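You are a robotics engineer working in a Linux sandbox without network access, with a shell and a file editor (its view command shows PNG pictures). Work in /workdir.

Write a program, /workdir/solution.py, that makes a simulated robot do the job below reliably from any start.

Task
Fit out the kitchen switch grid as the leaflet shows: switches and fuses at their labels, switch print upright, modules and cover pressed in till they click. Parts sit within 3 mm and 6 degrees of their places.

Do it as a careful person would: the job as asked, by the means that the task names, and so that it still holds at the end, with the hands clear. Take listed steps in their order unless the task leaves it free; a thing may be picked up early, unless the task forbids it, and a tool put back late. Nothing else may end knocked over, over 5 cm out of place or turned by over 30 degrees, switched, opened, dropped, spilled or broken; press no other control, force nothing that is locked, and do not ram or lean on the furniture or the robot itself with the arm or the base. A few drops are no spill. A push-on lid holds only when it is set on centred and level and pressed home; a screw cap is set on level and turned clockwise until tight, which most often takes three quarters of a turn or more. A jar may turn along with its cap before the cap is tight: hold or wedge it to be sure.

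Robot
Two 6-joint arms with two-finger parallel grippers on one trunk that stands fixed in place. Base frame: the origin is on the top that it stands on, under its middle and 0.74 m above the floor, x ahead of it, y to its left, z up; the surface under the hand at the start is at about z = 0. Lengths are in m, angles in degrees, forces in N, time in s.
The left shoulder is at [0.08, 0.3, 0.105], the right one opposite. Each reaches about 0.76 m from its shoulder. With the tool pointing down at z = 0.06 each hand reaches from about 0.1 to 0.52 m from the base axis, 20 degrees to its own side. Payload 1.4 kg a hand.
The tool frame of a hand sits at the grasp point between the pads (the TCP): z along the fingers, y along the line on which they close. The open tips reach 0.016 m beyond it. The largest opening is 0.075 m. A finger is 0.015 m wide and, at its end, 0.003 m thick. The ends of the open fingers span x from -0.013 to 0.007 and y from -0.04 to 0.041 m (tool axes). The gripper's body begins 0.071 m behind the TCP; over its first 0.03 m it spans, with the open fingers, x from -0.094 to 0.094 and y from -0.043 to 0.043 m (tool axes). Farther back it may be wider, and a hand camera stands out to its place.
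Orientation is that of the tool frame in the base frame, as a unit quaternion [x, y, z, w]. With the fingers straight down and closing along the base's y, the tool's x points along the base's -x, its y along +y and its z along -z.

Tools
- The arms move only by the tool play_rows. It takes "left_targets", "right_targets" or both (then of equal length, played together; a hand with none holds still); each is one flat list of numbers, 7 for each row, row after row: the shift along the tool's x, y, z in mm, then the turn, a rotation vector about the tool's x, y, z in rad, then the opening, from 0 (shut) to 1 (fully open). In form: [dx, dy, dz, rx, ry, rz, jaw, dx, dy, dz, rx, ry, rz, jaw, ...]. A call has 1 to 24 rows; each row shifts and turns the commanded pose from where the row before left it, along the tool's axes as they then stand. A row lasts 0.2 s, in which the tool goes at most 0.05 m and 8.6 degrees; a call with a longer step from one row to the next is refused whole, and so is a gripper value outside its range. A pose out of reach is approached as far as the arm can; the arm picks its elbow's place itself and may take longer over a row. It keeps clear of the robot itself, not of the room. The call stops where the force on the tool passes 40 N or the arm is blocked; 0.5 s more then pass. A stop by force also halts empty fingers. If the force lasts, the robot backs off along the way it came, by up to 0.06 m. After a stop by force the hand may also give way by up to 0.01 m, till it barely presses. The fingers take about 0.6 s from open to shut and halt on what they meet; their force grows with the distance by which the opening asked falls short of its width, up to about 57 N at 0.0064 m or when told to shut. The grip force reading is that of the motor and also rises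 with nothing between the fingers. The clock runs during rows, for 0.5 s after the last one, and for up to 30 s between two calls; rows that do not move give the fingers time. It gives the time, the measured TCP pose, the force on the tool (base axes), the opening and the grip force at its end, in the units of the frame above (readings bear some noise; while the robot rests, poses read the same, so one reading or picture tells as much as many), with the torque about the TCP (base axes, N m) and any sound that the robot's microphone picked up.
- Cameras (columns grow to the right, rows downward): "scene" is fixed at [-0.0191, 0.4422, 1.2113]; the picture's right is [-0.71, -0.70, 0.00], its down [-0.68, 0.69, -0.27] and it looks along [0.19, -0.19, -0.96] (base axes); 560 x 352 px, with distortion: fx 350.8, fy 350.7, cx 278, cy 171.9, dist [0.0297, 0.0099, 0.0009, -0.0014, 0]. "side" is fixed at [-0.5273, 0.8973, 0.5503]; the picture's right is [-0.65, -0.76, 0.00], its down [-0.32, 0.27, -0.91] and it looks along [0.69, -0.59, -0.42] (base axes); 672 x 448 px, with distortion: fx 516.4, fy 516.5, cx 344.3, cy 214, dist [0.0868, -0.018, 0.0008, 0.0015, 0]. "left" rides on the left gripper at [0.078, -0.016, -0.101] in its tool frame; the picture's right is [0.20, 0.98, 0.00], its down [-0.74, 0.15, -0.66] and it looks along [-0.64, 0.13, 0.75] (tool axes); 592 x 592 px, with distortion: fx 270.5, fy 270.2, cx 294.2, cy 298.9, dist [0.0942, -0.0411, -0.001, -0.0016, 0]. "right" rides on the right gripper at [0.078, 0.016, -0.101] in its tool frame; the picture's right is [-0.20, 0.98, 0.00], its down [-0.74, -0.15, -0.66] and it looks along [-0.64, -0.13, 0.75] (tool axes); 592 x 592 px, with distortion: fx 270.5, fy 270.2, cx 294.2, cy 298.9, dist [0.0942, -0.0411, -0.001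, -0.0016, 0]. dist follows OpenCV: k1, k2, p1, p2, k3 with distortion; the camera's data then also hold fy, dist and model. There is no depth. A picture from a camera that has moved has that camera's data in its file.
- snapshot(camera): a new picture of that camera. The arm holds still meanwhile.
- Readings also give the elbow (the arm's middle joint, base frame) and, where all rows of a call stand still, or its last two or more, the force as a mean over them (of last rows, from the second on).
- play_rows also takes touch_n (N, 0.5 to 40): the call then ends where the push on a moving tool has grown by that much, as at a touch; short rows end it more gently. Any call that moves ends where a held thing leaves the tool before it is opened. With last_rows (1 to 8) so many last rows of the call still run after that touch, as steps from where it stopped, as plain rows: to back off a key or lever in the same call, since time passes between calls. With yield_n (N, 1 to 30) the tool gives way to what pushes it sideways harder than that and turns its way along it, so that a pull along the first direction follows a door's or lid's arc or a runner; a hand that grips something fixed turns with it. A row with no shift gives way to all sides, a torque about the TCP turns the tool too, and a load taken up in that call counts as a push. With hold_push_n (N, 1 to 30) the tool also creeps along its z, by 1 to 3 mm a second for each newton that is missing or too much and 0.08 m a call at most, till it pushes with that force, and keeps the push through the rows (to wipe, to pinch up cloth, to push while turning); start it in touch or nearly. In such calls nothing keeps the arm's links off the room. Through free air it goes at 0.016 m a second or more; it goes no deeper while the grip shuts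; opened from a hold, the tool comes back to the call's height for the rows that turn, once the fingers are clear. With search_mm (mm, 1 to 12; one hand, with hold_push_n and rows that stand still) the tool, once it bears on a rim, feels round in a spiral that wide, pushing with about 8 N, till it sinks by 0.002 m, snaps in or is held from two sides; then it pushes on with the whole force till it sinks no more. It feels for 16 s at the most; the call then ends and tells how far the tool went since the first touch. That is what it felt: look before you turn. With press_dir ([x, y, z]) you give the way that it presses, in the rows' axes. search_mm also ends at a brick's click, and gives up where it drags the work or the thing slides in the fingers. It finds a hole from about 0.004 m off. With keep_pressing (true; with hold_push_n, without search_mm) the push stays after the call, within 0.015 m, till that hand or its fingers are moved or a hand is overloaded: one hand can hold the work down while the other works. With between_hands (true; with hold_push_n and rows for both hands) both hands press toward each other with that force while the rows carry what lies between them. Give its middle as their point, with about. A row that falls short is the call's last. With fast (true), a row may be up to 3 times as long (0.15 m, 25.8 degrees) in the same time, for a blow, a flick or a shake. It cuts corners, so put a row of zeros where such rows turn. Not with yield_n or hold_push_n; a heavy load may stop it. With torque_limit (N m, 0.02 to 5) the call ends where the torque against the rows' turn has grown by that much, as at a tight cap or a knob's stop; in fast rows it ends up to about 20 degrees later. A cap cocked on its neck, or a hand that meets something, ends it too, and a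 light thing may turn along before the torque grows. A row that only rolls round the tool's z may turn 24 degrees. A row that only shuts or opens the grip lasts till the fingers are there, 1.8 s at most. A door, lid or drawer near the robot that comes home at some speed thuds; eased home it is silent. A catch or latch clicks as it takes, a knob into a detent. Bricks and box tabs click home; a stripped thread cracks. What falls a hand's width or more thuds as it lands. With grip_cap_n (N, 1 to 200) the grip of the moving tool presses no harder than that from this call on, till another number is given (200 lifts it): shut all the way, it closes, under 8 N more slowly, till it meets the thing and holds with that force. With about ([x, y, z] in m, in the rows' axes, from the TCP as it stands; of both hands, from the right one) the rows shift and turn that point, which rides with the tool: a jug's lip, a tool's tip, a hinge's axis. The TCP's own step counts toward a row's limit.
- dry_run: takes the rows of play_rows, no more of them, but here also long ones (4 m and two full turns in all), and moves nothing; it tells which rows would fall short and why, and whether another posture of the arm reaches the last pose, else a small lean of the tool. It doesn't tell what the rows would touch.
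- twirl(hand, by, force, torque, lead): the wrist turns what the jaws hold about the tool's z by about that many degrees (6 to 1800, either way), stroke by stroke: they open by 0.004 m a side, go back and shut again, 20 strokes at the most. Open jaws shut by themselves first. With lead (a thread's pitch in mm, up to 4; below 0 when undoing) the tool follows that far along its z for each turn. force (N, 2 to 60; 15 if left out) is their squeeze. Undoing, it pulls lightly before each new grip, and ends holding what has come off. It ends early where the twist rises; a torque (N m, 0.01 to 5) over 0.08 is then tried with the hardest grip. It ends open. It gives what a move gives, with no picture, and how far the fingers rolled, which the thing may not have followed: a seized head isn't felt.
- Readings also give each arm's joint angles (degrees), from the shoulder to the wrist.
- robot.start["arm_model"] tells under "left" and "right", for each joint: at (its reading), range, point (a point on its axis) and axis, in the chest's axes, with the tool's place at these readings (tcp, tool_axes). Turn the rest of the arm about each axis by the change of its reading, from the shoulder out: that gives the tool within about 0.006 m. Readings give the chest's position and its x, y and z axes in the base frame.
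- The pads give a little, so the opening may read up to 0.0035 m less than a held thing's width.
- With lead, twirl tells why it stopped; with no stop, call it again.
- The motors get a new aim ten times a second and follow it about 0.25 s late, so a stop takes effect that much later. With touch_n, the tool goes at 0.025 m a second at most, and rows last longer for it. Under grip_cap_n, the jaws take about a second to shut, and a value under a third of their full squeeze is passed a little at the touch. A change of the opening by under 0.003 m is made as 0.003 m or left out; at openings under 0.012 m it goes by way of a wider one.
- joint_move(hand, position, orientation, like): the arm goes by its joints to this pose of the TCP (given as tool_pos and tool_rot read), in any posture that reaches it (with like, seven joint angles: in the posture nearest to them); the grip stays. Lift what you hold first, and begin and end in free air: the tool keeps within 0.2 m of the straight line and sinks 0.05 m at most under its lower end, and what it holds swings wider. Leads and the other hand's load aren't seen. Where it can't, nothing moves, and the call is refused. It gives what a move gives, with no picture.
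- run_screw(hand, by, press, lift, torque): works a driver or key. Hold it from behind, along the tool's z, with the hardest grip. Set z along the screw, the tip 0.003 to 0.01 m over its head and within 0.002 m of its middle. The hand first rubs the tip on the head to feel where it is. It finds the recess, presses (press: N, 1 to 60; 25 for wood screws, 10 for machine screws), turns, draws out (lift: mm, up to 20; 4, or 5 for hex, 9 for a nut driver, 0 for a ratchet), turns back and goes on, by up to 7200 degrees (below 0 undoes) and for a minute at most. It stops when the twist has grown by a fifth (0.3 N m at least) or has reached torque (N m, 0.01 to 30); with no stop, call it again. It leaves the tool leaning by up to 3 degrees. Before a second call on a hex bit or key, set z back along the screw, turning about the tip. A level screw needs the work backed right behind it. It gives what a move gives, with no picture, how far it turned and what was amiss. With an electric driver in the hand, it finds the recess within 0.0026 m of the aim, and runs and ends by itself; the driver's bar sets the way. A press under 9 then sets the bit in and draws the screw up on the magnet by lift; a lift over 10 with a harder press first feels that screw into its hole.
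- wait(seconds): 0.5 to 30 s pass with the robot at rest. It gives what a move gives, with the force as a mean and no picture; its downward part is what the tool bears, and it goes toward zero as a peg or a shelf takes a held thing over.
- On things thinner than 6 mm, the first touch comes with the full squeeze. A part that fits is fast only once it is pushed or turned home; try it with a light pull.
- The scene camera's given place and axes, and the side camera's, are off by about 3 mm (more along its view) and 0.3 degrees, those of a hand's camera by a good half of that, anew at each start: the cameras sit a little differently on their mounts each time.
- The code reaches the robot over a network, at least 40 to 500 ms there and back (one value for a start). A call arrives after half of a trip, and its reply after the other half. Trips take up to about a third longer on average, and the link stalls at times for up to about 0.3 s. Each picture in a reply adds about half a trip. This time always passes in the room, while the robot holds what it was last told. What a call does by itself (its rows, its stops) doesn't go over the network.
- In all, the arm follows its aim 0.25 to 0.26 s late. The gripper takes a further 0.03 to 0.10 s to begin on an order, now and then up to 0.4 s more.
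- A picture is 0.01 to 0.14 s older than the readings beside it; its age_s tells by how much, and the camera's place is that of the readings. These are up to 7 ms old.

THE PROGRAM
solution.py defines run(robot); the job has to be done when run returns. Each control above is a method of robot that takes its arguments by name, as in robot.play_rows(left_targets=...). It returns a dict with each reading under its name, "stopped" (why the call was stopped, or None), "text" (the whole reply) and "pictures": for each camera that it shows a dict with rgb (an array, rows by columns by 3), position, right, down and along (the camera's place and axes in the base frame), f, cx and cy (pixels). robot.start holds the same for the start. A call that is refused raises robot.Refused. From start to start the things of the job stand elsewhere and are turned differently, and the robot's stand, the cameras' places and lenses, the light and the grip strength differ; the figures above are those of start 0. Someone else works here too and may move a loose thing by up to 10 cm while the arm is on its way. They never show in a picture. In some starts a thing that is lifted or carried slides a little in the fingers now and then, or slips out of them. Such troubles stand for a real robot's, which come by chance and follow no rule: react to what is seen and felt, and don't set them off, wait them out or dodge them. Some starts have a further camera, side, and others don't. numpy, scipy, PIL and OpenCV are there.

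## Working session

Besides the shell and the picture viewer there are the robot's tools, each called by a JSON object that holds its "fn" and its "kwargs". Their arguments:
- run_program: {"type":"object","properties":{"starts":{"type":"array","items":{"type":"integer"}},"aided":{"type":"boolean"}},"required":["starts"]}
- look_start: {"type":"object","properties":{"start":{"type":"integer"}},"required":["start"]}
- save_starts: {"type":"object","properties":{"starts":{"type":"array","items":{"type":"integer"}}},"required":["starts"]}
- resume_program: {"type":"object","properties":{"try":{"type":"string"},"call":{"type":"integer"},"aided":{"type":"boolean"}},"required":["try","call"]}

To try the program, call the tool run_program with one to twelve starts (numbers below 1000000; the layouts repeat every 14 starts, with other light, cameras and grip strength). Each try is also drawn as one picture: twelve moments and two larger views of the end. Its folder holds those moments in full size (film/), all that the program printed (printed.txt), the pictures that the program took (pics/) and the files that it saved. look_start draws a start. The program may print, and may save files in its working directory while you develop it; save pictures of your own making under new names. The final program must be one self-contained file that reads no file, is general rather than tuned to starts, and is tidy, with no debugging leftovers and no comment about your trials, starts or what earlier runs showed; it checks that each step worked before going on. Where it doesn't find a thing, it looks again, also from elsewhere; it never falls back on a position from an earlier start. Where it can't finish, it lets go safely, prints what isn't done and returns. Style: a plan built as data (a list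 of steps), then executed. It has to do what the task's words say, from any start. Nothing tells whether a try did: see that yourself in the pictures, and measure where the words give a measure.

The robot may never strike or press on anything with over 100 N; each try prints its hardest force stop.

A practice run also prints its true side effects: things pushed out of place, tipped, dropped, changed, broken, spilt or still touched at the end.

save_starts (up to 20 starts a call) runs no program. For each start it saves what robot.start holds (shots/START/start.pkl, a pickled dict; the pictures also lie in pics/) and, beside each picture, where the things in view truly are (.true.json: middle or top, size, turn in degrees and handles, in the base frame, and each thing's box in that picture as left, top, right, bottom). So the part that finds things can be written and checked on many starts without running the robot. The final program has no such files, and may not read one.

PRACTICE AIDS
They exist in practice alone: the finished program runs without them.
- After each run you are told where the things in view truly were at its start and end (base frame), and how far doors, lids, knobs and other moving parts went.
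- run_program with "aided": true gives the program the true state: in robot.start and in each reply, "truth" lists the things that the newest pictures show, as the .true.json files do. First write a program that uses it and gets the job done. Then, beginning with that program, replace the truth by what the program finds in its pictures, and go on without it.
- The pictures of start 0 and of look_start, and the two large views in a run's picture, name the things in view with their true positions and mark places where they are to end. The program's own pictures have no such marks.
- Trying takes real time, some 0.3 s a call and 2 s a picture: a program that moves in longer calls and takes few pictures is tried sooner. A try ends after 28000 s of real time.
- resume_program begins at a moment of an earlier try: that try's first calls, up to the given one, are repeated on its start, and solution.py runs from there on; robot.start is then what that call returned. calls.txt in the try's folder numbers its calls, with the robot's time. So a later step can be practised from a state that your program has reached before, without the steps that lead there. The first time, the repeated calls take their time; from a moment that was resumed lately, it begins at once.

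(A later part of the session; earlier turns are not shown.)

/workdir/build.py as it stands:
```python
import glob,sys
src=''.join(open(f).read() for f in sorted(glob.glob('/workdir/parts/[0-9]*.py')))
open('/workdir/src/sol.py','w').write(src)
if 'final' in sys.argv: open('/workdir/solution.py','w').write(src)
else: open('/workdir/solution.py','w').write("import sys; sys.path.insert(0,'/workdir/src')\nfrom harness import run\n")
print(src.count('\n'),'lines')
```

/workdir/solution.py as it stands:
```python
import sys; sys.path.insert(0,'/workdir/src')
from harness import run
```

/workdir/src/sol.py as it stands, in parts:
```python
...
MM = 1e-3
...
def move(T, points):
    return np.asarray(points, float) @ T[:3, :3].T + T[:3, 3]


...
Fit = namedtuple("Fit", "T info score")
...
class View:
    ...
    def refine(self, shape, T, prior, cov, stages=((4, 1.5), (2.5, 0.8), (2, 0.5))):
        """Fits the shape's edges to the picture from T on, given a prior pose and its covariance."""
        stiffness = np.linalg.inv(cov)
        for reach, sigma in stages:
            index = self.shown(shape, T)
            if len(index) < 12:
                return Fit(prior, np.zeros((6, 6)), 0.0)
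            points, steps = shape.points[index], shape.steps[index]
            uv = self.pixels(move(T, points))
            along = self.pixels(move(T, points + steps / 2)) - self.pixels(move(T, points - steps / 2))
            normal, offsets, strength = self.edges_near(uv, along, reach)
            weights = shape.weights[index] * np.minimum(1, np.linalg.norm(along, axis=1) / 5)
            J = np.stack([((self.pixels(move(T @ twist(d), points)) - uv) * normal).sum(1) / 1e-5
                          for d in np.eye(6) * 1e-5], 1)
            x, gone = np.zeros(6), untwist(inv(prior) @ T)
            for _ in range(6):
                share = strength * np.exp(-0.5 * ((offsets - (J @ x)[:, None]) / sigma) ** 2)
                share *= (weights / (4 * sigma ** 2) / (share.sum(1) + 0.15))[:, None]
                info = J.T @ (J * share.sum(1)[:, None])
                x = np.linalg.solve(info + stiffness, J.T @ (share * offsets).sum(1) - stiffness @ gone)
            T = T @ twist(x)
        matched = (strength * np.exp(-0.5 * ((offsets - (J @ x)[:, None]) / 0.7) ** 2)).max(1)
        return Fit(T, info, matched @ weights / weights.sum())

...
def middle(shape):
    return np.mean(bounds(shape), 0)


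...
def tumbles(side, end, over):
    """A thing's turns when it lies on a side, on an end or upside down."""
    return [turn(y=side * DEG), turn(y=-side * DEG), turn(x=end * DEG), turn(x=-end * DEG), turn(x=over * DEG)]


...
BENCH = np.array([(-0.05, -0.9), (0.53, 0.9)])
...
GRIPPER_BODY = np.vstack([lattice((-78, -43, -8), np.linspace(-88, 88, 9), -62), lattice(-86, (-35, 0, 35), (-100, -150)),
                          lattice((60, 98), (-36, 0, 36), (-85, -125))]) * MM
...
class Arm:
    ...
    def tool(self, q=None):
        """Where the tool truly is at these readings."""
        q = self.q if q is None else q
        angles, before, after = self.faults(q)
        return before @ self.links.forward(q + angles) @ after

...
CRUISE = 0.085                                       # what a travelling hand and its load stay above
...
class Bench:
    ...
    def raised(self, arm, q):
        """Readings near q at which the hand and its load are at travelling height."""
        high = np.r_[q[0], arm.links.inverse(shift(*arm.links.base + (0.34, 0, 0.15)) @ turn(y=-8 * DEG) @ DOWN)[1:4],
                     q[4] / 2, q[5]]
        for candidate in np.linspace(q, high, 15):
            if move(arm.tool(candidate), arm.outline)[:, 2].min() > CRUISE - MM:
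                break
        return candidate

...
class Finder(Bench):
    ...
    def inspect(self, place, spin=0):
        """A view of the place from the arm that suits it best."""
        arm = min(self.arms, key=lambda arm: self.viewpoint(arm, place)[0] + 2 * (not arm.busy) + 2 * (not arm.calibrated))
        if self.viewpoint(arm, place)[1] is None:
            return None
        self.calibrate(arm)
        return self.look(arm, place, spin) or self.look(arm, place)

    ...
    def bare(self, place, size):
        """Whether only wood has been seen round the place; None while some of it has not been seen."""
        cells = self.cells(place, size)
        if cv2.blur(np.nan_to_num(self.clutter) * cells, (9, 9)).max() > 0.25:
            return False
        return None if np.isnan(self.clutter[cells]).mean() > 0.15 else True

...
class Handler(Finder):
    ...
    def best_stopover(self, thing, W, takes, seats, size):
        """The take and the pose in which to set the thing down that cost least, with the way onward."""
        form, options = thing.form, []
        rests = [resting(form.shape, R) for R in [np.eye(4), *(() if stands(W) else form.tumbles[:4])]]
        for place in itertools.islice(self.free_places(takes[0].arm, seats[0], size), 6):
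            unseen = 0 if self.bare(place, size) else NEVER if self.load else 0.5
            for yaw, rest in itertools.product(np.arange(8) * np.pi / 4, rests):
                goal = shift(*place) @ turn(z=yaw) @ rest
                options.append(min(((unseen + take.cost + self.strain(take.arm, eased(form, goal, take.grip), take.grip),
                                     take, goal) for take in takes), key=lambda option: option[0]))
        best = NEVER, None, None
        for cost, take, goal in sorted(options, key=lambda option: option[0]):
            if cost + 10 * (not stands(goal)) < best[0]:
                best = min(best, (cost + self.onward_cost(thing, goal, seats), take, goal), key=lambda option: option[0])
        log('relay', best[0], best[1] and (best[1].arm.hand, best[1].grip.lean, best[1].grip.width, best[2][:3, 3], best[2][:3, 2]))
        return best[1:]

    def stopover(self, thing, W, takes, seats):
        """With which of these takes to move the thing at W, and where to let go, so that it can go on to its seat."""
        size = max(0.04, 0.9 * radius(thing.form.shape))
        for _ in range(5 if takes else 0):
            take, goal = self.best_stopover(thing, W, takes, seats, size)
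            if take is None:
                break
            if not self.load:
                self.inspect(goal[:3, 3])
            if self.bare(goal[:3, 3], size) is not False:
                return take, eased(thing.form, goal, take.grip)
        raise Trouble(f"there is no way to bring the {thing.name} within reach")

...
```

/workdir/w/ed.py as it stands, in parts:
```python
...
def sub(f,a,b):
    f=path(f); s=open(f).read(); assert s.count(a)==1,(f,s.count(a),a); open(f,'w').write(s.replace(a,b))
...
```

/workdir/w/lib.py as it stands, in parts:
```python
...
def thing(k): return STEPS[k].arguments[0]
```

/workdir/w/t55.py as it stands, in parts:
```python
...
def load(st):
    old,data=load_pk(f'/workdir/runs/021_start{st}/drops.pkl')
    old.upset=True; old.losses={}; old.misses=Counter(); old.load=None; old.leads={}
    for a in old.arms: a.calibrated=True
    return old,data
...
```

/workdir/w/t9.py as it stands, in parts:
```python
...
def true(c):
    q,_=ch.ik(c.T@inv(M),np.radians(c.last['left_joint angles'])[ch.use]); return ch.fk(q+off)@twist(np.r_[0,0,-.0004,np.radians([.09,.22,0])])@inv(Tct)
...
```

```bash
cd /workdir && cat parts/80*; cat src/harness.py; cat w/lib.py w/ed.py w/s.sh w/ov.py w/t55.py
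```

```text
# ---------------------------------------------------------------- the job

HOVER = 0.026                                   # of a plate over the grid, with the fingers just clear of the carriers
HOPS = [(0, 0), (1.1, 0), (-1.1, 0), (0, 0.9), (0, -0.9)]   # mm off a slot, try after try
FIRM, LIGHT = 55, 12                            # the most force, in N, for what clicks home and for what does not
TRIES = 8

Step = namedtuple("Step", "words action arguments", defaults=((),))
Laid = namedtuple("Laid", "arm q clicks")       # the hand that let go of a thing, its readings then, and the clicks before


class Job(Handler):
    def __init__(self, robot):
        super().__init__(robot)
        self.laid, self.done = None, []

    def press(self, arm, most):
        """Presses harder and harder until something clicks, and eases off."""
        force, clicks = 0, arm.clicks
        with suppress(Trouble):
            while arm.clicks == clicks and force < most:
                step = 10 if not force else 5 if arm.force[2] < 30 else 2.5
                self.push(arm, force, force + step)
                force += step
                log('    press', force, arm.tool()[:3, 3] / MM, arm.force, arm.clicks - clicks)
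            self.push(arm, force, 0)

    def align(self, seat, height, within):
        """Brings the load so high over its seat, by sight. Gives the seat's pose as the arm sees it."""
        load, arm = self.load, self.load.arm
        for _ in range(6):
            grid = self.measure(arm, load.check(), self.assembly)
            if grid is None:
                raise Trouble("the grid does not show clearly")
            miss = untwist(inv(shift(z=height) @ grid @ seat) @ load.where())
            log('miss', miss / U)
            if np.abs(miss[:2]).max() < within and abs(miss[2]) < 3 * MM and np.abs(miss[3:]).max() < DEG:
                break
            goal = shift(z=height) @ grid @ seat @ inv(load.held)
            if miss[2] > 0.008:
                arm.glide(shift(z=0.003) @ goal)
            arm.settle(goal, load.held[:3, 3], 0.7 * within)
        return grid @ seat

    def lower(self, W, height):
        """Lowers the load to so high over its seat at W. Gives the height that it has got to."""
        load, arm = self.load, self.load.arm
        arm.follow(arm.line(shift(z=height) @ W @ inv(load.held), 0.0025))
        log('   ', untwist(inv(W) @ load.where()) / U, arm.force, arm.clicks)
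        return (inv(W) @ load.where())[2, 3]

    def insert(self, seat):
        """Pushes the load into its slot: a module till it clicks, a carrier till it is down."""
        load, arm, depth = self.load, self.load.arm, BODY * MM
        snaps = load.thing.form is not CARRIER
        self.travel(arm, arm.solve(shift(z=depth + 0.02) @ self.grid @ seat @ inv(load.held)))
        for x, y in HOPS:
            W, clicks = self.align(seat @ shift(x * MM, y * MM), depth + 0.003, 0.6 * MM), arm.clicks
            with suppress(Trouble):
                if self.lower(W, 0.009) < 0.014:
                    self.lower(W, 0)
                    if arm.clicks == clicks:
                        self.press(arm, FIRM if snaps else 10)
            log('   ', untwist(inv(W) @ load.where()) / U, arm.force, arm.clicks - clicks)
            if load.lost() or (arm.clicks > clicks if snaps else (inv(W) @ load.where())[2, 3] < 0.004):
                return self.release(GAPE, clicks)
            arm.glide(shift(z=depth + 0.005) @ W @ inv(load.held))
        raise Trouble(f"the {load.thing.name} does not go in")

    def release(self, wider, clicks):
        arm = self.load.arm
        self.laid = Laid(arm, arm.q, clicks)
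        self.let_go(arm, wider)

    def seat_offset(self, thing, seat, doubt):
        """Looks at what was laid in the grid. Gives its seat's pose as the arm sees it, and how far off that it lies."""
        arm, shape = self.laid.arm, thing.form.shape
        for spin in (None, 0, 45, -45):
            view = arm.snap() if spin is None else self.look(arm, (self.grid @ seat)[:3, 3], spin)
            if view is None:
                continue
            fingers = view.blockers
            view.blockers = fingers + shape.placed(inv(view.T) @ self.grid @ seat)
            grid = self.measure(arm, view, self.assembly, good=0.25)
            if grid is not None:
                view.blockers = fingers + self.assembly.placed(inv(view.T) @ grid @ shift(z=-MM))
                T = inv(view.T) @ grid @ seat
                fit = view.track(shape, T @ shift(z=0.002), doubt)
                log('lies', round(fit.score, 2), untwist(inv(T) @ fit.T) / U)
                if fit.score > GOOD_FIT and (inv(T) @ fit.T)[2, 3] > -0.005:
                    return grid @ seat, inv(T) @ fit.T
        self.laid = None
        raise Trouble(f"the {thing.name} does not show in its place")

    def press_on(self, point, most, drag=None):
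        """Presses on a point of what was laid in the grid with the shut fingers, after dragging it along."""
        arm = self.laid.arm
        home = pose(arm.tool(self.laid.q)[:3, :3], point) @ inv(AT_TIPS)
        arm.set_jaws(0)
        self.travel(arm, arm.solve(shift(z=0.025) @ home))
        arm.settle(shift(z=0.02) @ home, (0, 0, TIP), 1.5 * MM)
        arm.follow(arm.line(home, 0.004))
        log('touch', untwist(inv(home) @ arm.tool()) / U, arm.force, drag)
        for reach in () if drag is None else (1.5, 3):
            arm.follow(arm.line(shift(*drag[:2] * reach, -0.004) @ home, 0.001))
        self.press(arm, most)
        arm.glide(shift(z=0.045) @ home)

    def clicked(self):
        return self.laid.arm.clicks > self.laid.clicks

    def fitted(self, thing, seat, weight=1.0):
        self.laid, self.assembly = None, self.assembly.plus(thing.form.shape, seat, weight)

    def fit_part(self, thing, seats):
        """A module is home when it has clicked, a carrier when it is seen to be down."""
        form = thing.form
        if not self.laid:
            self.insert(self.fetch(thing, seats))
        for slack in (0.003, 0.006, 0.006):
            if self.clicked():
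                return self.fitted(thing, seats[0])
            W, off = self.seat_offset(thing, seats[0], spread(0.4, 0.4, 4, 1, 1, 0.7))
            if form is CARRIER and off[2, 3] < slack:
                return self.fitted(thing, seats[0])
            self.press_on(move(W, (0, 0, bounds(form.shape)[1][2] + off[2, 3])), LIGHT if form is CARRIER else FIRM)
        raise Trouble(f"the {thing.name} does not go home")

    def fit_plate(self, thing, seat):
        """Lets a plate sink over the modules from as low as the fingers can hold it, nudges it on if it hangs, and
        presses it: the frame till it lies flat, the cover till it clicks."""
        form, pressed = thing.form, False
        if not self.laid:
            hover = self.fetch(thing, either_way(shift(z=HOVER)))
            arm = self.load.arm
            self.travel(arm, arm.solve(shift(z=0.015) @ self.grid @ hover @ inv(self.load.held)))
            self.align(hover, 0, 0.5 * MM)
            self.release(0.006, arm.clicks)
        for x in (0, 0, 0.04, -0.04, 0, 0.07, -0.07, 0):
            W, off = self.seat_offset(thing, seat, spread(2, 2, 5, 4, 3, 1))
            point = (x, 0, bounds(form.shape)[1][2])
            hangs = move(off, form.face)[:, 2].max() > point[2] + 0.005
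            if self.clicked() if form is COVER else pressed and not hangs:
                return self.fitted(thing, seat, 0.3)
            if hangs:
                self.press_on(move(W @ off, point), LIGHT, move(W, point) - move(W @ off, point))
            else:
                self.press_on(move(W @ off, point), FIRM if form is COVER else LIGHT)
            pressed = not hangs
        raise Trouble(f"the {thing.name} does not go home")

    def work_off(self, stage):
        """Does the steps of one stage, and tells whether all are done. A step that runs into trouble is taken up
        again: at once while its part is in a hand or in the grid, else after the others."""
        queue, tries = [step for step in stage if step.words not in self.done], Counter()
        while queue and tries[queue[0].words] < TRIES:
            step = queue[0]
            tries[step.words] += 1
            log.step(self, step)
            try:
                step.action(self, *step.arguments)
                self.done.append(queue.pop(0).words)
            except (Trouble, self.robot.Refused) as trouble:
                log('TROUBLE', trouble)
                print(f"Could not yet {step.words}: {trouble}")
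                self.recover()
                if not (self.load or self.laid):
                    queue.append(queue.pop(0))
        return not queue

    def finish(self):
        """Puts back what is still held, and parks the arms."""
        if self.load:
            with suppress(Trouble):
                self.set_down(self.load.origin)
        if self.load:
            self.let_go(self.load.arm)
        for arm in self.arms:
            if arm.busy and self.main:
                with suppress(Trouble):
                    self.park(arm)


# ---------------------------------------------------------------- the plan, stage by stage as in the leaflet

SWITCHES = [("oven", "red"), ("hob", "black"), ("hood", "grey"),
            ("microwave", "yellow"), ("fridge", "green"), ("washer", "blue")]
FUSES = [("13 A", "brown"), ("3 A", "red"), ("3 A", "red"), ("13 A", "brown"), ("5 A", "black"), ("13 A", "brown")]


def slot(column, row, height):
    return shift((column - 2.5) * PITCH * MM, row * ROW * MM, height * MM)


def either_way(seat):
    return [seat, seat @ FLIP]


def switch_step(column):
    name, colour = SWITCHES[column]
    thing = Thing(f"{name} switch", SWITCH, colour)
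    return Step(f"fit the {thing.name}", Job.fit_part, (thing, [slot(column, 1, -BODY)]))


def module_step(column):
    thing = Thing("fuse module", HOLDER, "white")
    return Step(f"fit the {SWITCHES[column][0]}'s {thing.name}", Job.fit_part, (thing, either_way(slot(column, -1, -BODY))))


def fuse_step(column):
    rating, colour = FUSES[column]
    thing = Thing(f"{rating} fuse carrier", CARRIER, colour, rating)
    return Step(f"fit the {SWITCHES[column][0]}'s {thing.name}", Job.fit_part,
                (thing, either_way(slot(column, -1, HEAD - BODY - STEM))))


PLAN = [
    [Step("find the grid", Job.find_grid)],
    [switch_step(column) for column in (0, 1, 2)],
    [switch_step(column) for column in (3, 4, 5)],
    [module_step(column) for column in range(6)],
    [fuse_step(column) for column in (0, 1, 2)],
    [fuse_step(column) for column in (3, 4, 5)],
    [Step("lay the locking frame on", Job.fit_plate, (Thing("locking frame", FRAME, "black"), shift(z=3 * MM)))],
    [Step("press the cover on", Job.fit_plate, (Thing("cover", COVER, "white"), shift(z=7 * MM)))],
]


def run(robot):
    job = Job(robot)
    try:
        for stage in PLAN:
            if not job.work_off(stage):
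                break
    finally:
        job.finish()
    left = [step.words for stage in PLAN for step in stage if step.words not in job.done]
    print("Not done: " + "; ".join(left) if left else "The grid is fitted out.")


def log(*a):
    pass


log.step = log
"""Development wrapper: logs, overlays, checkpoints."""
import sys,pickle,json,time,traceback,io,os,numpy as np,cv2
import sol
from sol import *
np.set_printoptions(precision=2,suppress=True,linewidth=200)
CFG=json.load(open('/workdir/cfg.json'))
class Rec:
    def __init__(s,robot): s._r=robot; s.start=robot.start; s.Refused=robot.Refused; s.calls=[]; s.n=0; s.t=0; s.truth=None
    def __getattr__(s,name):
        def f(**k):
            s.n+=1
            try: r=getattr(s._r,name)(**k)
            except s._r.Refused as e: s.calls.append((name,k,('refused',str(e)))); log('REFUSED',name,e); raise
            s.t=r.get('t',s.t); s.truth=r.get('truth',s.truth)
            c=dict(r); c['pictures']={a:{x:y for x,y in p.items() if x!='rgb'} for a,p in r.get('pictures',{}).items()}
            s.calls.append((name,k,c))
            if r.get('stopped'): log('STOPPED',r['stopped'])
            return r
        return f
REC=None; OUT=open('log.txt','w'); TRACKS=[]
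def log(*a):
    print(f'[{REC.n if REC else 0}]',*[round(float(x),4) if isinstance(x,(float,np.floating)) else x for x in a],file=OUT,flush=True)
sol.log=log
_init=View.__init__
def init(s,*a,**k): _init(s,*a,**k); s.n=REC.n if REC else 0
View.__init__=init
_track=View.track
def track(s,shape,T,cov,*a,**k):
    f=_track(s,shape,T,cov,*a,**k); i=s.shown(shape,f.T)
    TRACKS.append(dict(n=s.n,T0=T,cov=cov,T=f.T,info=f.info,score=f.score,uv=s.pixels(move(f.T,shape.points[i])).astype(np.float32),npts=len(shape.points),q=getattr(s,'q',None),cam=s.T)); return f
View.track=track
_measure=Bench.measure
def measure(s,arm,view,shape,W=None,*a,**k):
    W0=s.grid if W is None else W; r=_measure(s,arm,view,shape,W,*a,**k); t=TRACKS[-1]; t.update(hand=arm.hand,grid=W is None,ok=r is not None,mount=arm.camera)
    log('  measure','grid' if W is None else 'part',view.n,round(t['score'],2),untwist(inv(t['T0'])@t['T'])/(MM,MM,MM,DEG,DEG,DEG),'' if r is None or W is None else ('at',r[:3,3]*1000,round(yaw_of(r)/DEG,1)))
    return r
Bench.measure=measure
class P(pickle.Pickler):
    def persistent_id(s,o):
        if o is REC: return 'robot'
        for n in ('SWITCH','HOLDER','CARRIER','FRAME','COVER','GRID'):
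            if o is getattr(sol,n): return n
class U(pickle.Unpickler):
    def persistent_load(s,i): return REC if i=='robot' else getattr(sol,i)
def gs(s): return {k:({} if k=='fields' else v) for k,v in s.__dict__.items() if k!='image'}
View.__getstate__=gs
T0=time.time(); STATE=dict(picks=0,armed=None)
def step(job,st):
    k=[x.words for stage in PLAN for x in stage].index(st.words)
    if CFG.get('ck',1): P(open(f'ck{k:02d}_{REC.n}.pkl','wb')).dump((job,k,REC.n))
    if job.grid is not None: log('errors',*[a.errors/np.r_[[DEG]*12,sol.U,sol.U] for a in job.arms if a.calibrated],'grid',job.grid[:3,3]*1000,round(yaw_of(job.grid)/DEG,1))
    log('=== step',k,'t',REC.t,'real',round(time.time()-T0),st.words)
    STATE['k']=k
    if k>=CFG.get('until',99): raise KeyboardInterrupt
log.step=step
_pick=Handler.pick
def pick(job,thing,W,take,stop=None):
    """Practice only: lets chosen parts fall after the lift, to exercise the recovery."""
    _pick(job,thing,W,take,stop); k=STATE['k']
    if k in CFG.get('drop',()) and k not in STATE.setdefault('dropped',set()):
        STATE['dropped'].add(k); arm=take.arm; rng=np.random.default_rng(int(W[0,3]*1e5)%1000+k)
        arm.follow(job.lifted(arm,arm.goal)[1:] or [arm.goal]); arm.take_stock()
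        if k<19:
            with suppress(Trouble): arm.glide(arm.tool()@AT_TIPS@turn(*rng.normal(0,1,3)*(7*DEG,16*DEG,0))@inv(AT_TIPS))
        arm.set_jaws(0.06); REC.wait(seconds=0.5); arm.set_jaws(0); log('PRACTICE DROP',k); raise Trouble('dropped for practice')
Handler.pick=pick
def run(robot):
    global REC
    REC=Rec(robot)
    if CFG.get('resume'):
        job,first,REC.n=U(open(CFG['resume'],'rb')).load(); Job.__init__=lambda s,r: s.__dict__.update(job.__dict__)
    try:
        if CFG.get('script'):
            exec(open(CFG['script']).read(),dict(globals(),job=sol.Job(REC),robot=REC)); return
        if CFG.get('steps'):
            names=[x.words for stage in PLAN for x in stage]; sol.PLAN=[[x for x in stage if names.index(x.words) in CFG['steps']] for stage in PLAN]
        sol.run(REC)
    except KeyboardInterrupt: pass
    except Exception: log(traceback.format_exc()); print(traceback.format_exc()[-600:])
    finally:
        log('end t',REC.t,'real',round(time.time()-T0),'cpu',round(time.process_time()))
        pickle.dump(dict(n0=REC.n-len(REC.calls),calls=REC.calls,tracks=TRACKS,start={k:v for k,v in robot.start.items()}),open('log.pkl','wb'))
import sys,pickle,glob,json; sys.path.insert(0,'/workdir/src')
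from sol import *
import sol
np.set_printoptions(precision=2,suppress=True,linewidth=200)
U=(MM,MM,MM,DEG,DEG,DEG)
class Run:
    def __init__(s,n,st='*'):
        s.dir=glob.glob(f'/workdir/runs/{n:03d}_start{st}')[0]; s.L=L=pickle.load(open(s.dir+'/log.pkl','rb')); s.n0=L.get('n0',0)
        s.F=dict(zip([i for i,c in enumerate(L['calls'],s.n0+1) if c[0]=='snapshot'][::-1],sorted([f for f in glob.glob(s.dir+'/pics/*.png') if '/000_' not in f],key=lambda f:int(f.split('/')[-1].split('_')[0]))[::-1]))
    def call(s,n): return s.L['calls'][n-1-s.n0]
    def tracks(s,n): return [t for t in s.L['tracks'] if t['n']==n]
    def view(s,n,T=None):
        c=s.call(n); cam=c[1]['camera']; p=dict(c[2]['pictures'][cam]); p['rgb']=cv2.imread(s.F[n])[...,::-1].copy()
        tr=s.tracks(n); v=View(p,T if T is not None else tr[-1]['cam'] if tr else None); v.n=n; v.hand=cam
        if cam!='scene':
            v.mount=[t['mount'] for t in s.L['tracks'] if t.get('hand')==cam][-1]
            v.opening=next(s.call(k)[2][cam+'_opening'] for k in range(n,0,-1) if cam+'_opening' in s.call(k)[2])
            v.blockers=draw_fingers(v.opening).placed(inv(v.mount))
        return v
def overlay(v,items,half=45,sc=5,at=None):
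    """items: (shape,T); crop about the first item"""
    c=v.pixels(move(items[0][1],middle(items[0][0]))[None])[0] if at is None else np.array(at)
    M=np.array([[sc,0,-(c[0]-half)*sc],[0,sc,-(c[1]-half)*sc]],float)
    im=cv2.warpAffine((255*(v.rgb[...,::-1]/255)**.8).astype(np.uint8),M,(int(2*half*sc),)*2,flags=cv2.INTER_CUBIC)
    for (sh,T),col in zip(items,[(0,255,0),(255,0,255),(255,255,0)]*9):
        for u in v.pixels(move(T,sh.points[v.shown(sh,T)]))@M[:,:2].T+M[:,2]: cv2.circle(im,tuple(int(round(a)) for a in u),1,col,-1)
    im=im[::-1,::-1].copy(); cv2.putText(im,str(v.n),(3,16),0,.6,(0,255,255),1); return im
def sheet(ims,cols,f='/workdir/w/a.png'):
    ims=ims+[ims[0]*0]*(-len(ims)%cols); cv2.imwrite(f,np.vstack([np.hstack(ims[k:k+cols]) for k in range(0,len(ims),cols)]))
import os
def load_ck(run,st,k):
    f=glob.glob(f'/workdir/runs/{run:03d}_start{st}/ck{k:02d}_*.pkl')[0]
    class Un(pickle.Unpickler):
        def persistent_load(s,i): return None if i=='robot' else getattr(sol,i)
    return Un(open(f,'rb')).load()[0]
def load_pk(f):
    class Un(pickle.Unpickler):
        def persistent_load(s,i): return None if i=='robot' else getattr(sol,i)
    return Un(open(f,'rb')).load()

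STEPS=[x for stage in PLAN for x in stage]
def thing(k): return STEPS[k].arguments[0]
import glob
def path(f): return glob.glob('/workdir/parts/'+f+'*')[0]
def sub(f,a,b):
    f=path(f); s=open(f).read(); assert s.count(a)==1,(f,s.count(a),a); open(f,'w').write(s.replace(a,b))
def cut(f,a,b,new):
    f=path(f); s=open(f).read(); assert s.count(a)==1,(f,s.count(a),a); i=s.index(a); j=s.index(b,i+1) if b else len(s); open(f,'w').write(s[:i]+new+s[j:])
#!/bin/bash
# summary of a run's tries
for d in /workdir/runs/$(printf %03d $1)_start${2:-*}; do echo "== $(basename $d): $(grep -E '=== step' $d/log.txt | awk '{printf "%s@%s ", $4, $1}' | tr -d '[]')"; grep -E "TROUBLE|STOPPED|REFUSED|Error|end t|relay" $d/log.txt | cut -c1-130 | head -${3:-14}; done
import sys,pickle,glob,cv2,numpy as np
# ov.py run n1,n2,... [cols] [scale] [crop x0,y0,x1,y1] [raw]
a=(sys.argv[1]+':*').split(':'); run=glob.glob(f'/workdir/runs/{int(a[0]):03d}_start{a[1]}')[0]; L=pickle.load(open(run+'/log.pkl','rb'))
ns=[int(x) for x in sys.argv[2].split(',')]; cols=int(sys.argv[3]) if len(sys.argv)>3 else 3; sc=float(sys.argv[4]) if len(sys.argv)>4 else 1.2
x0,y0,x1,y1=map(int,sys.argv[5].split(',')) if len(sys.argv)>5 else (0,0,592,400)
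ims=[]
F=dict(zip([i for i,c in enumerate(L['calls'],L.get('n0',0)+1) if c[0]=='snapshot'][::-1],sorted([f for f in glob.glob(run+'/pics/*.png') if '/000_' not in f],key=lambda f:int(f.split('/')[-1].split('_')[0]))[::-1]))
for n in ns:
    f=F[n]; im=cv2.imread(f); im=(255*(im/255)**.8).astype(np.uint8); im=cv2.resize(im,None,fx=sc,fy=sc,interpolation=cv2.INTER_CUBIC)
    if 'raw' not in sys.argv:
      for t,c in zip([t for t in L['tracks'] if t['n']==n],[(0,255,0),(255,0,255),(255,255,0),(0,128,255)]*9):
        for u,v in (t['uv']+.5)*sc-.5: cv2.circle(im,(int(round(u)),int(round(v))),1 if sc>2.4 else 0,c,-1)
    im=im[int(y0*sc):int(y1*sc),int(x0*sc):int(x1*sc)]
    if 'scene' not in f: im=im[::-1,::-1]
    o=np.zeros((int(y1*sc)-int(y0*sc),int(x1*sc)-int(x0*sc),3),np.uint8); o[:im.shape[0],:im.shape[1]]=im
    cv2.putText(o,str(n),(3,16),0,.6,(0,255,255),1); ims.append(o)
ims+=[ims[0]*0]*(-len(ims)%cols)
cv2.imwrite('/workdir/w/a.png',np.vstack([np.hstack(ims[k:k+cols]) for k in range(0,len(ims),cols)]))
from lib import *
import time,sys
KIND={'oven':1,'hob':2,'hood':3,'microwave':4,'fridge':5,'washer':6,'fuse':7,'thirteen':13,'three':14,'five':17}
def load(st):
    old,data=load_pk(f'/workdir/runs/021_start{st}/drops.pkl')
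    old.upset=True; old.losses={}; old.misses=Counter(); old.load=None; old.leads={}
    for a in old.arms: a.calibrated=True
    return old,data
if __name__=='__main__':
  for st in [int(a) for a in sys.argv[1:]]:
    job,data=load(st)
    for k,place,n,views,truth in data:
        if k>18: continue
        th=thing(k)
        T=[t for t in truth if KIND.get(t['name'].split()[0])is not None and thing(KIND[t['name'].split()[0]]).name==th.name]
        print('==',st,k,th.name,'place',place[:2],[(np.round(t['centre'],3).tolist(),t['tilt']) for t in T])
        for v in views:
            v.sightings={}; v.spent=[]; v.spin=0; job.views=[v]; t0=time.time()
            S=list(job.sightings(th)); out=[]
            for s in S:
                d=[s.place-np.array(t['centre']) for t in T]; i=int(np.argmin([np.linalg.norm(x[:2]) for x in d])) if d else None
                out.append(f"{'SURE' if s.sure else 'weak'} tilt {np.arccos(s.W[2,2].clip(-1,1))/DEG:.0f} "+(f"true {T[i]['tilt']} d {(d[i]/MM).round(0)}" if d and np.linalg.norm(d[i][:2])<0.02 else f'at {s.place.round(3)} ??'))
            print('  ',v.n,f'{time.time()-t0:.1f}s',' | '.join(out),flush=True)
```

```bash
cd /workdir/w && cat > e1.py <<'EOF'
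from ed import *
sub('60','''            if move(arm.tool(candidate), arm.outline)[:, 2].min() > CRUISE - MM:
                break''','''            x, _, z = move(arm.tool(candidate), np.vstack([arm.outline, GRIPPER_BODY])).T
            if z.min() > CRUISE - MM and (x - z / 2).max() < BENCH[1, 0] - 0.02:    # the leaflet leans at the back
                break''')
sub('70','form.tumbles[:4]','form.tumbles[:2]')
sub('70','''            if not self.load:
                self.inspect(goal[:3, 3])
            if self.bare(goal[:3, 3], size) is not False:''','''            place = move(goal, middle(thing.form.shape))
            if not self.load:
                self.inspect(place)
            if self.bare(place, size) is not False:''')
sub('30','return Fit(T, info, matched @ weights / weights.sum())','return Fit(T, info, matched @ weights / (weights.sum() + 1e-9))')
EOF
python e1.py; cd ..; echo '{}' > cfg.json; python build.py; grep -n -E "sighted|second|askew|TROUBLE|=== step|relay|switch" runs/023_start26/log.txt | cut -c1-170 | head -120; ls runs/021_start5 runs/023_start26; ls w
```

```text
1988 lines
1:[0] === step 0 t 0 real 0 find the grid
9:[16] === step 1 t 38.9 real 48 fit the oven switch
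10:[20]   sighted 20 oven switch [273.28 554.96  19.03] 0 0.41
12:[20] oven switch [ 0.27  0.55 -0.  ] -57.94 ('left', np.float64(5.7358124315953773e-05), 0) [-0. -0.  1.]
18:[33] TROUBLE dropped for practice
20:[35] === step 2 t 73.6 real 90 fit the hob switch
21:[35]   sighted 9 hob switch [172.67 486.14  17.29] 0 0.4211
22:[37]   sighted 37 hob switch [164.56 480.69  18.91] 0 0.41
23:[37]   sighted 37 hob switch [164.56 480.77  18.68] 0 0.4115
24:[40]   askew 0.4263 [-1.55 -2.25 -0.61 -0.98  4.04 -0.64]
25:[40]   second 40 0.3933 1.4238 [ 0.11 -0.79  0.49 -0.   -0.   -0.8 ]
26:[40] hob switch [0.16 0.48 0.  ] -101.2532 ('left', np.float64(4.9596636486626267e-05), 0) [0. 0. 1.]
53:[81] === step 3 t 142.8 real 194 fit the hood switch
54:[81]   sighted 40 hood switch [272.18 632.82  18.48] 0 0.3482
55:[83]   sighted 83 hood switch [273.76 633.92  19.88] 0 0.3504
56:[83]   sighted 83 hood switch [273.68 633.74  20.14] 0 0.3494
57:[85]   askew 0.3562 [-1.07 -3.25 -2.84 -2.56 -0.85 -0.01]
58:[85]   second 85 0.318 0.5295 [-0.46 -1.21 -0.48 -0.   -0.   -0.08]
59:[85] hood switch [0.27 0.63 0.  ] -84.5426 ('left', np.float64(0.43313820047308005), 0) [0. 0. 1.]
65:[98] TROUBLE dropped for practice
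67:[100] === step 1 t 174.8 real 235 fit the oven switch
68:[102]   sighted 40 oven switch [202.75 503.2   20.77] 0 0.3229
69:[104]   sighted 104 oven switch [199.04 501.25  12.27] 173 0.556
70:[104]   sighted 104 oven switch [199.04 501.26  12.24] 173 0.5557
71:[107]   askew 0.5092 [ 0.91  2.21 -2.52  0.31 -2.08 -0.34]
72:[107]   second 107 0.4742 -3.0675 [ 0.43  2.47 -5.15 -0.    0.05 -0.43]
73:[107] oven switch [0.2  0.5  0.04] -59.3734 None [-0.1  -0.06 -0.99]
74:[109] relay 15.0011 ('left', 40, 0.020800000000000003, array([0.21, 0.55, 0.02]), array([-0.69,  0.69,  0.21]))
75:[111] relay 15.0011 ('left', 40, 0.020800000000000003, array([0.21, 0.55, 0.02]), array([-0.69,  0.69,  0.21]))
76:[113] relay 15.0011 ('left', 40, 0.020800000000000003, array([0.21, 0.55, 0.02]), array([-0.69,  0.69,  0.21]))
77:[115] relay 15.0011 ('left', 40, 0.020800000000000003, array([0.21, 0.55, 0.02]), array([-0.69,  0.69,  0.21]))
78:[117] relay 15.0011 ('left', 40, 0.020800000000000003, array([0.21, 0.55, 0.02]), array([-0.69,  0.69,  0.21]))
79:[119] TROUBLE there is no way to bring the oven switch within reach
81:[121] === step 3 t 221.9 real 304 fit the hood switch
82:[123]   sighted 85 hood switch [271.91 635.06  17.27] 0 0.3432
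83:[123]   sighted 20 hood switch [272.98 632.91  18.45] 0 0.3579
84:[123]   sighted 119 hood switch [334.69 715.43  11.67] 84 0.4119
85:[125]   sighted 125 hood switch [335.01 716.39  14.16] 84 0.3756
86:[155]   sighted 155 hood switch [335.51 716.53  14.4 ] 84 0.3826
87:[172] TROUBLE the hood switch is not to be seen
89:[174] === step 1 t 454.6 real 632 fit the oven switch
90:[176]   sighted 176 oven switch [199.46 501.3   11.98] 173 0.544
91:[176]   sighted 176 oven switch [199.45 501.29  12.  ] 173 0.5424
92:[179]   askew 0.5184 [ 0.43  2.3  -2.45  0.   -1.82 -0.75]
93:[179]   second 179 0.488 -3.4818 [-0.09  2.69 -5.37 -0.    0.07 -0.62]
94:[179] oven switch [0.2  0.5  0.04] -59.1199 None [-0.1  -0.06 -0.99]
95:[181] relay 15.0011 ('left', 40, 0.020800000000000003, array([0.21, 0.55, 0.02]), array([-0.69,  0.69,  0.21]))
96:[183] relay 15.0011 ('left', 40, 0.020800000000000003, array([0.21, 0.55, 0.02]), array([-0.69,  0.69,  0.21]))
97:[185] relay 15.0011 ('left', 40, 0.020800000000000003, array([0.21, 0.55, 0.02]), array([-0.69,  0.69,  0.21]))
98:[187] relay 15.0011 ('left', 40, 0.020800000000000003, array([0.21, 0.55, 0.02]), array([-0.69,  0.69,  0.21]))
99:[189] relay 15.0011 ('left', 40, 0.020800000000000003, array([0.21, 0.55, 0.02]), array([-0.69,  0.69,  0.21]))
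100:[191] TROUBLE there is no way to bring the oven switch within reach
102:[193] === step 3 t 501.3 real 697 fit the hood switch
103:[195]   sighted 195 hood switch [334.93 716.04  13.44] 84 0.3889
104:[197]   sighted 197 hood switch [335.05 717.3   13.28] 84 0.3677
105:[207]   sighted 207 hood switch [484.81 488.9   27.97] 173 0.3679
106:[211]   sighted 211 hood switch [335.01 716.49  12.78] 84 0.3833
107:[213]   sighted 213 hood switch [333.01 721.3    7.87] 84 0.3648
108:[215]   sighted 215 hood switch [334.39 719.97  10.46] 84 0.3692
109:[218]   sighted 218 hood switch [126.8  176.72  26.92] 173 0.4202
110:[220]   sighted 220 hood switch [124.6  177.95  31.54] 173 0.5072
111:[220]   sighted 220 hood switch [124.8  177.92  30.63] 173 0.5084
112:[222]   askew 0.4022 [ 1.4   2.12  5.01 15.41  3.19  2.65]
113:[222]   second 222 0.3245 5.8876 [-0.04 -3.36  6.77 -0.    0.17 -1.47]
114:[226]   askew 0.4756 [-6.15 -4.57 11.32 -3.14 14.03  2.02]
115:[226]   second 226 0.4756 7.7066 [-6.15 -4.57 11.32 -3.14 14.03  2.02]
116:[226] hood switch [0.13 0.18 0.04] -92.53 None [-0.18 -0.23 -0.96]
117:[243] relay inf None
118:[243] TROUBLE there is no way to bring the hood switch within reach
120:[243] === step 1 t 660.5 real 915 fit the oven switch
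121:[245]   sighted 245 oven switch [199.12 500.67  11.97] 173 0.5367
122:[245]   sighted 245 oven switch [199.13 500.69  11.91] 173 0.5383
123:[248]   askew 0.5311 [ 2.16  1.89 -5.25  0.19 -6.67 -1.05]
124:[248]   second 248 0.4629 -4.1118 [-0.63  1.83 -1.41 -0.    0.09 -0.81]
125:[248] oven switch [0.2  0.5  0.03] -58.9148 None [-0.1  -0.06 -0.99]
126:[250] relay 15.0011 ('left', 40, 0.020800000000000003, array([0.27, 0.57, 0.02]), array([ 0.69, -0.69,  0.21]))
133:[273]   sighted 253 oven switch [197.31 499.47  14.11] 173 0.6619
134:[273]   sighted 248 oven switch [196.37 500.24  12.29] 173 0.4966
135:[301]   sighted 301 oven switch [ 275.73 -172.19   19.1 ] 0 0.3257
136:[319]   sighted 319 oven switch [303.49 535.61  19.25] 0 0.2693
137:[321] TROUBLE the oven switch is not to be seen
139:[323] === step 3 t 867.4 real 1162 fit the hood switch
140:[325]   sighted 248 hood switch [ 75.52 392.97  20.21] 0 0.2647
141:[328]   sighted 325 hood switch [124.27 177.71  28.93] 173 0.5159
142:[331]   sighted 331 hood switch [123.98 177.53  29.92] 173 0.5117
143:[331]   sighted 331 hood switch [124.14 177.52  30.2 ] 173 0.5114
144:[333]   askew 0.3307 [0.26 2.16 6.45 9.93 3.36 1.6 ]
145:[333]   second 333 0.3182 4.9082 [-0.6  -3.16  7.34 -0.    0.18 -1.55]
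146:[337]   askew 0.4405 [-5.63 -5.5  14.69 -6.01 14.11  2.91]
147:[337]   second 337 0.4405 7.9392 [-5.63 -5.5  14.69 -6.01 14.11  2.91]
148:[337] hood switch [0.13 0.18 0.03] -92.8242 None [-0.23 -0.23 -0.95]
149:[355] relay 16.5969 ('left', -40, 0.038200000000000005, array([0.21, 0.53, 0.01]), array([-0.7,  0.7,  0.1]))
150:[357] relay 16.0969 ('left', -40, 0.038200000000000005, array([0.21, 0.53, 0.01]), array([-0.7,  0.7,  0.1]))
151:[359] relay 16.0969 ('left', -40, 0.038200000000000005, array([0.21, 0.53, 0.01]), array([-0.7,  0.7,  0.1]))
152:[361] relay 16.0969 ('left', -40, 0.038200000000000005, array([0.21, 0.53, 0.01]), array([-0.7,  0.7,  0.1]))
153:[363] relay 16.0969 ('left', -40, 0.038200000000000005, array([0.21, 0.53, 0.01]), array([-0.7,  0.7,  0.1]))
154:[365] TROUBLE there is no way to bring the hood switch within reach
156:[367] === step 1 t 964.7 real 1287 fit the oven switch
157:[405]   sighted 405 oven switch [298.64 543.08  11.51] 173 0.4228
158:[410] TROUBLE the oven switch is not to be seen
160:[412] === step 3 t 1087.0 real 1425 fit the hood switch
161:[415]   sighted 415 hood switch [123.97 177.6   29.6 ] 173 0.5214
162:[415]   sighted 415 hood switch [123.93 177.6   29.79] 173 0.5211
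163:[417]   askew 0.4022 [ 5.71  2.66  4.84 15.69 -6.16  0.18]
164:[417]   second 417 0.4022 5.2156 [ 5.71  2.66  4.84 15.69 -6.16  0.18]
165:[417] hood switch [0.12 0.17 0.04] -92.7286 None [ 0.16  0.1  -0.98]
166:[446] relay 15.5881 ('left', -30, 0.020800000000000003, array([0.14, 0.6 , 0.02]), array([ 0.98, -0.  ,  0.21]))
167:[449] relay 15.0881 ('left', -30, 0.020800000000000003, array([0.14, 0.48, 0.02]), array([ 0.98, -0.  ,  0.21]))
168:[451] relay 15.0881 ('left', -30, 0.020800000000000003, array([0.33, 0.49, 0.02]), array([ 0.69, -0.69,  0.21]))
169:[453] relay 15.0881 ('left', -30, 0.020800000000000003, array([0.14, 0.48, 0.02]), array([ 0.98, -0.  ,  0.21]))
170:[455] relay 15.0881 ('left', -30, 0.020800000000000003, array([0.33, 0.49, 0.02]), array([ 0.69, -0.69,  0.21]))
171:[457] TROUBLE there is no way to bring the hood switch within reach
173:[459] === step 1 t 1161.5 real 1523 fit the oven switch
174:[459]   sighted 455 oven switch [302.56 535.92  19.62] 0 0.2723
175:[503]   sighted 503 oven switch [300.02 537.41  24.02] 173 0.4081
176:[505] TROUBLE the oven switch is not to be seen
178:[507] === step 3 t 1290.2 real 1670 fit the hood switch
179:[509]   sighted 505 hood switch [333.48 715.14  13.65] 84 0.3716
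180:[512]   sighted 512 hood switch [334.45 716.19  13.3 ] 84 0.3773
181:[514]   sighted 514 hood switch [333.64 715.45  13.51] 84 0.377
runs/021_start5:
calls.txt
ck01_40.pkl
ck02_111.pkl
ck07_83.pkl
ck08_156.pkl
ck09_203.pkl
ck10_297.pkl
ck13_62.pkl
ck14_134.pkl
ck15_225.pkl
ck17_181.pkl
drops.pkl
film
film.png
log.pkl
log.txt
pics
printed.txt
solution.py

runs/023_start26:
calls.txt
ck00_0.pkl
ck01_100.pkl
ck01_16.pkl
ck01_174.pkl
ck01_243.pkl
ck01_367.pkl
ck01_459.pkl
ck01_599.pkl
ck01_734.pkl
ck02_35.pkl
ck03_121.pkl
ck03_193.pkl
ck03_323.pkl
ck03_412.pkl
ck03_507.pkl
ck03_699.pkl
ck03_792.pkl
ck03_81.pkl
film
film.png
log.pkl
log.txt
pics
printed.txt
solution.py
G044.npy
a.png
b.png
data.py
drops.py
e1.py
e2.py
e3.py
e4.py
e5.py
e6.py
ed.py
fit.py
gen.py
grids.pkl
gridviews.pkl
idx.py
idx2.py
lib.py
m0.png
m1.png
m2.png
mkset.py
models.py
o5.txt
o8.txt
ov.py
prints.pkl
rows0.pkl
rows4.pkl
s.sh
set.pkl
show.py
t1.py
t10.py
t11.py
t12.py
t13.py
t14.py
t15.py
t2.py
t20.py
t21.py
t22.py
t23.py
t24.py
t25.py
t26.py
t3.py
t30.py
t31.py
t32.py
t33.py
t34.py
t4.py
t40.py
t41.py
t42.py
t43.py
t44.py
t45.py
t46.py
t47.py
t48.py
t49.py
t5.py
t50.py
t51.py
t52.py
t53.py
t54.pkl
t54.py
t54.txt
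t55.py
t56.py
t6.py
t7.py
t8.py
t9.py
txt.py
```

```bash
cd /workdir && cat w/drops.py; python w/ov.py 23:26 104,123,125,220,273,405 3 1.0 0,0,592,592 raw; python - <<'EOF'
import json,glob
f=sorted(glob.glob('/workdir/shots/0/pics/*.true.json')+glob.glob('/workdir/shots/0/*.true.json'))[0]; print(f); d=json.load(open(f)); print(json.dumps(d)[:1500])
EOF
```

```text
rng=np.random.default_rng(int(robot.start['left_tool_pos'][0]*1e4))
job.find_grid(); data=[]
def save():
    P(open('drops.pkl','wb')).dump((job,data))
for k in (1,13,7,2,14,8,3,17,9,15,5,10,16,18,19,21):
    thing=PLAN[k][1]
    try:
        W=job.find(thing); take=next(t for t in job.takes(thing,W,[g for g in thing.form.grips if not g.askew and abs(g.lean)<31]) if job.feasible(t,W))
        job.pick(thing,W,take); arm=take.arm
        T=shift(z=0.045)@arm.tool(); arm.glide(T)
        if k<19:
            with suppress(Trouble): arm.glide(T@AT_TIPS@turn(*rng.normal(0,1,3)*(7*DEG,16*DEG,0))@inv(AT_TIPS))
        place=job.load.where()[:3,3]*(1,1,0)
        arm.set_jaws(0.06); job.load=None; arm.outline=FINGERTIPS; robot.wait(seconds=1); n=robot.n
        views=[v for v in (job.look(arm,place,spin*DEG) for spin in (0,70,-70)) if v is not None]
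        data.append((k,place,n,views,robot.truth)); log('dropped',k,place,n,[v.n for v in views]); save()
        P(open(f'ck{k:02d}_{robot.n}.pkl','wb')).dump((job,k,robot.n))
    except (Trouble,StopIteration) as e:
        log('TROUBLE',k,e); job.load=None; job.recover()
/workdir/shots/0/pics/000_left.true.json
{"time_s": 0.0, "things": [{"name": "thirteen amp fuse carrier", "centre": [0.137, -0.158, 0.023], "size": [0.016, 0.031, 0.03], "yaw": 155.0, "tilt": 0, "foot_top_z": [0.008, 0.038]}, {"name": "three amp fuse carrier", "centre": [0.12, -0.086, 0.023], "size": [0.016, 0.031, 0.03], "yaw": 155.0, "tilt": 0, "foot_top_z": [0.008, 0.038]}, {"name": "three amp fuse carrier", "centre": [0.179, -0.178, 0.023], "size": [0.016, 0.031, 0.03], "yaw": 155.0, "tilt": 0, "foot_top_z": [0.008, 0.038]}, {"name": "thirteen amp fuse carrier", "centre": [0.204, -0.125, 0.023], "size": [0.016, 0.031, 0.03], "yaw": 155.0, "tilt": 0, "foot_top_z": [0.008, 0.038]}, {"name": "five amp fuse carrier", "centre": [0.162, -0.106, 0.023], "size": [0.016, 0.031, 0.03], "yaw": 155.0, "tilt": 0, "foot_top_z": [0.008, 0.038]}, {"name": "thirteen amp fuse carrier", "centre": [0.096, -0.139, 0.023], "size": [0.016, 0.031, 0.03], "yaw": 155.0, "tilt": 0, "foot_top_z": [0.008, 0.038]}, {"name": "locking frame", "centre": [0.435, 0.607, 0.018], "size": [0.2, 0.142, 0.004], "yaw": -96.0, "tilt": 0, "foot_top_z": [0.016, 0.02], "box": [458, 210, 641, 370]}, {"name": "oven switch module", "centre": [0.404, 0.425, 0.019], "size": [0.025, 0.046, 0.038], "yaw": -103.0, "tilt": 0, "foot_top_z": [0.0, 0.039], "box": [414, 209, 481, 272]}, {"name": "hob switch module", "centre": [0.126, 0.485, 0.019], "size": [0.025, 0.046, 0.038], "yaw": -70.0, "tilt": 0, "foot_top_z": [0.0, 0.039]}, {"name": "hood switch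 module", "centr
```

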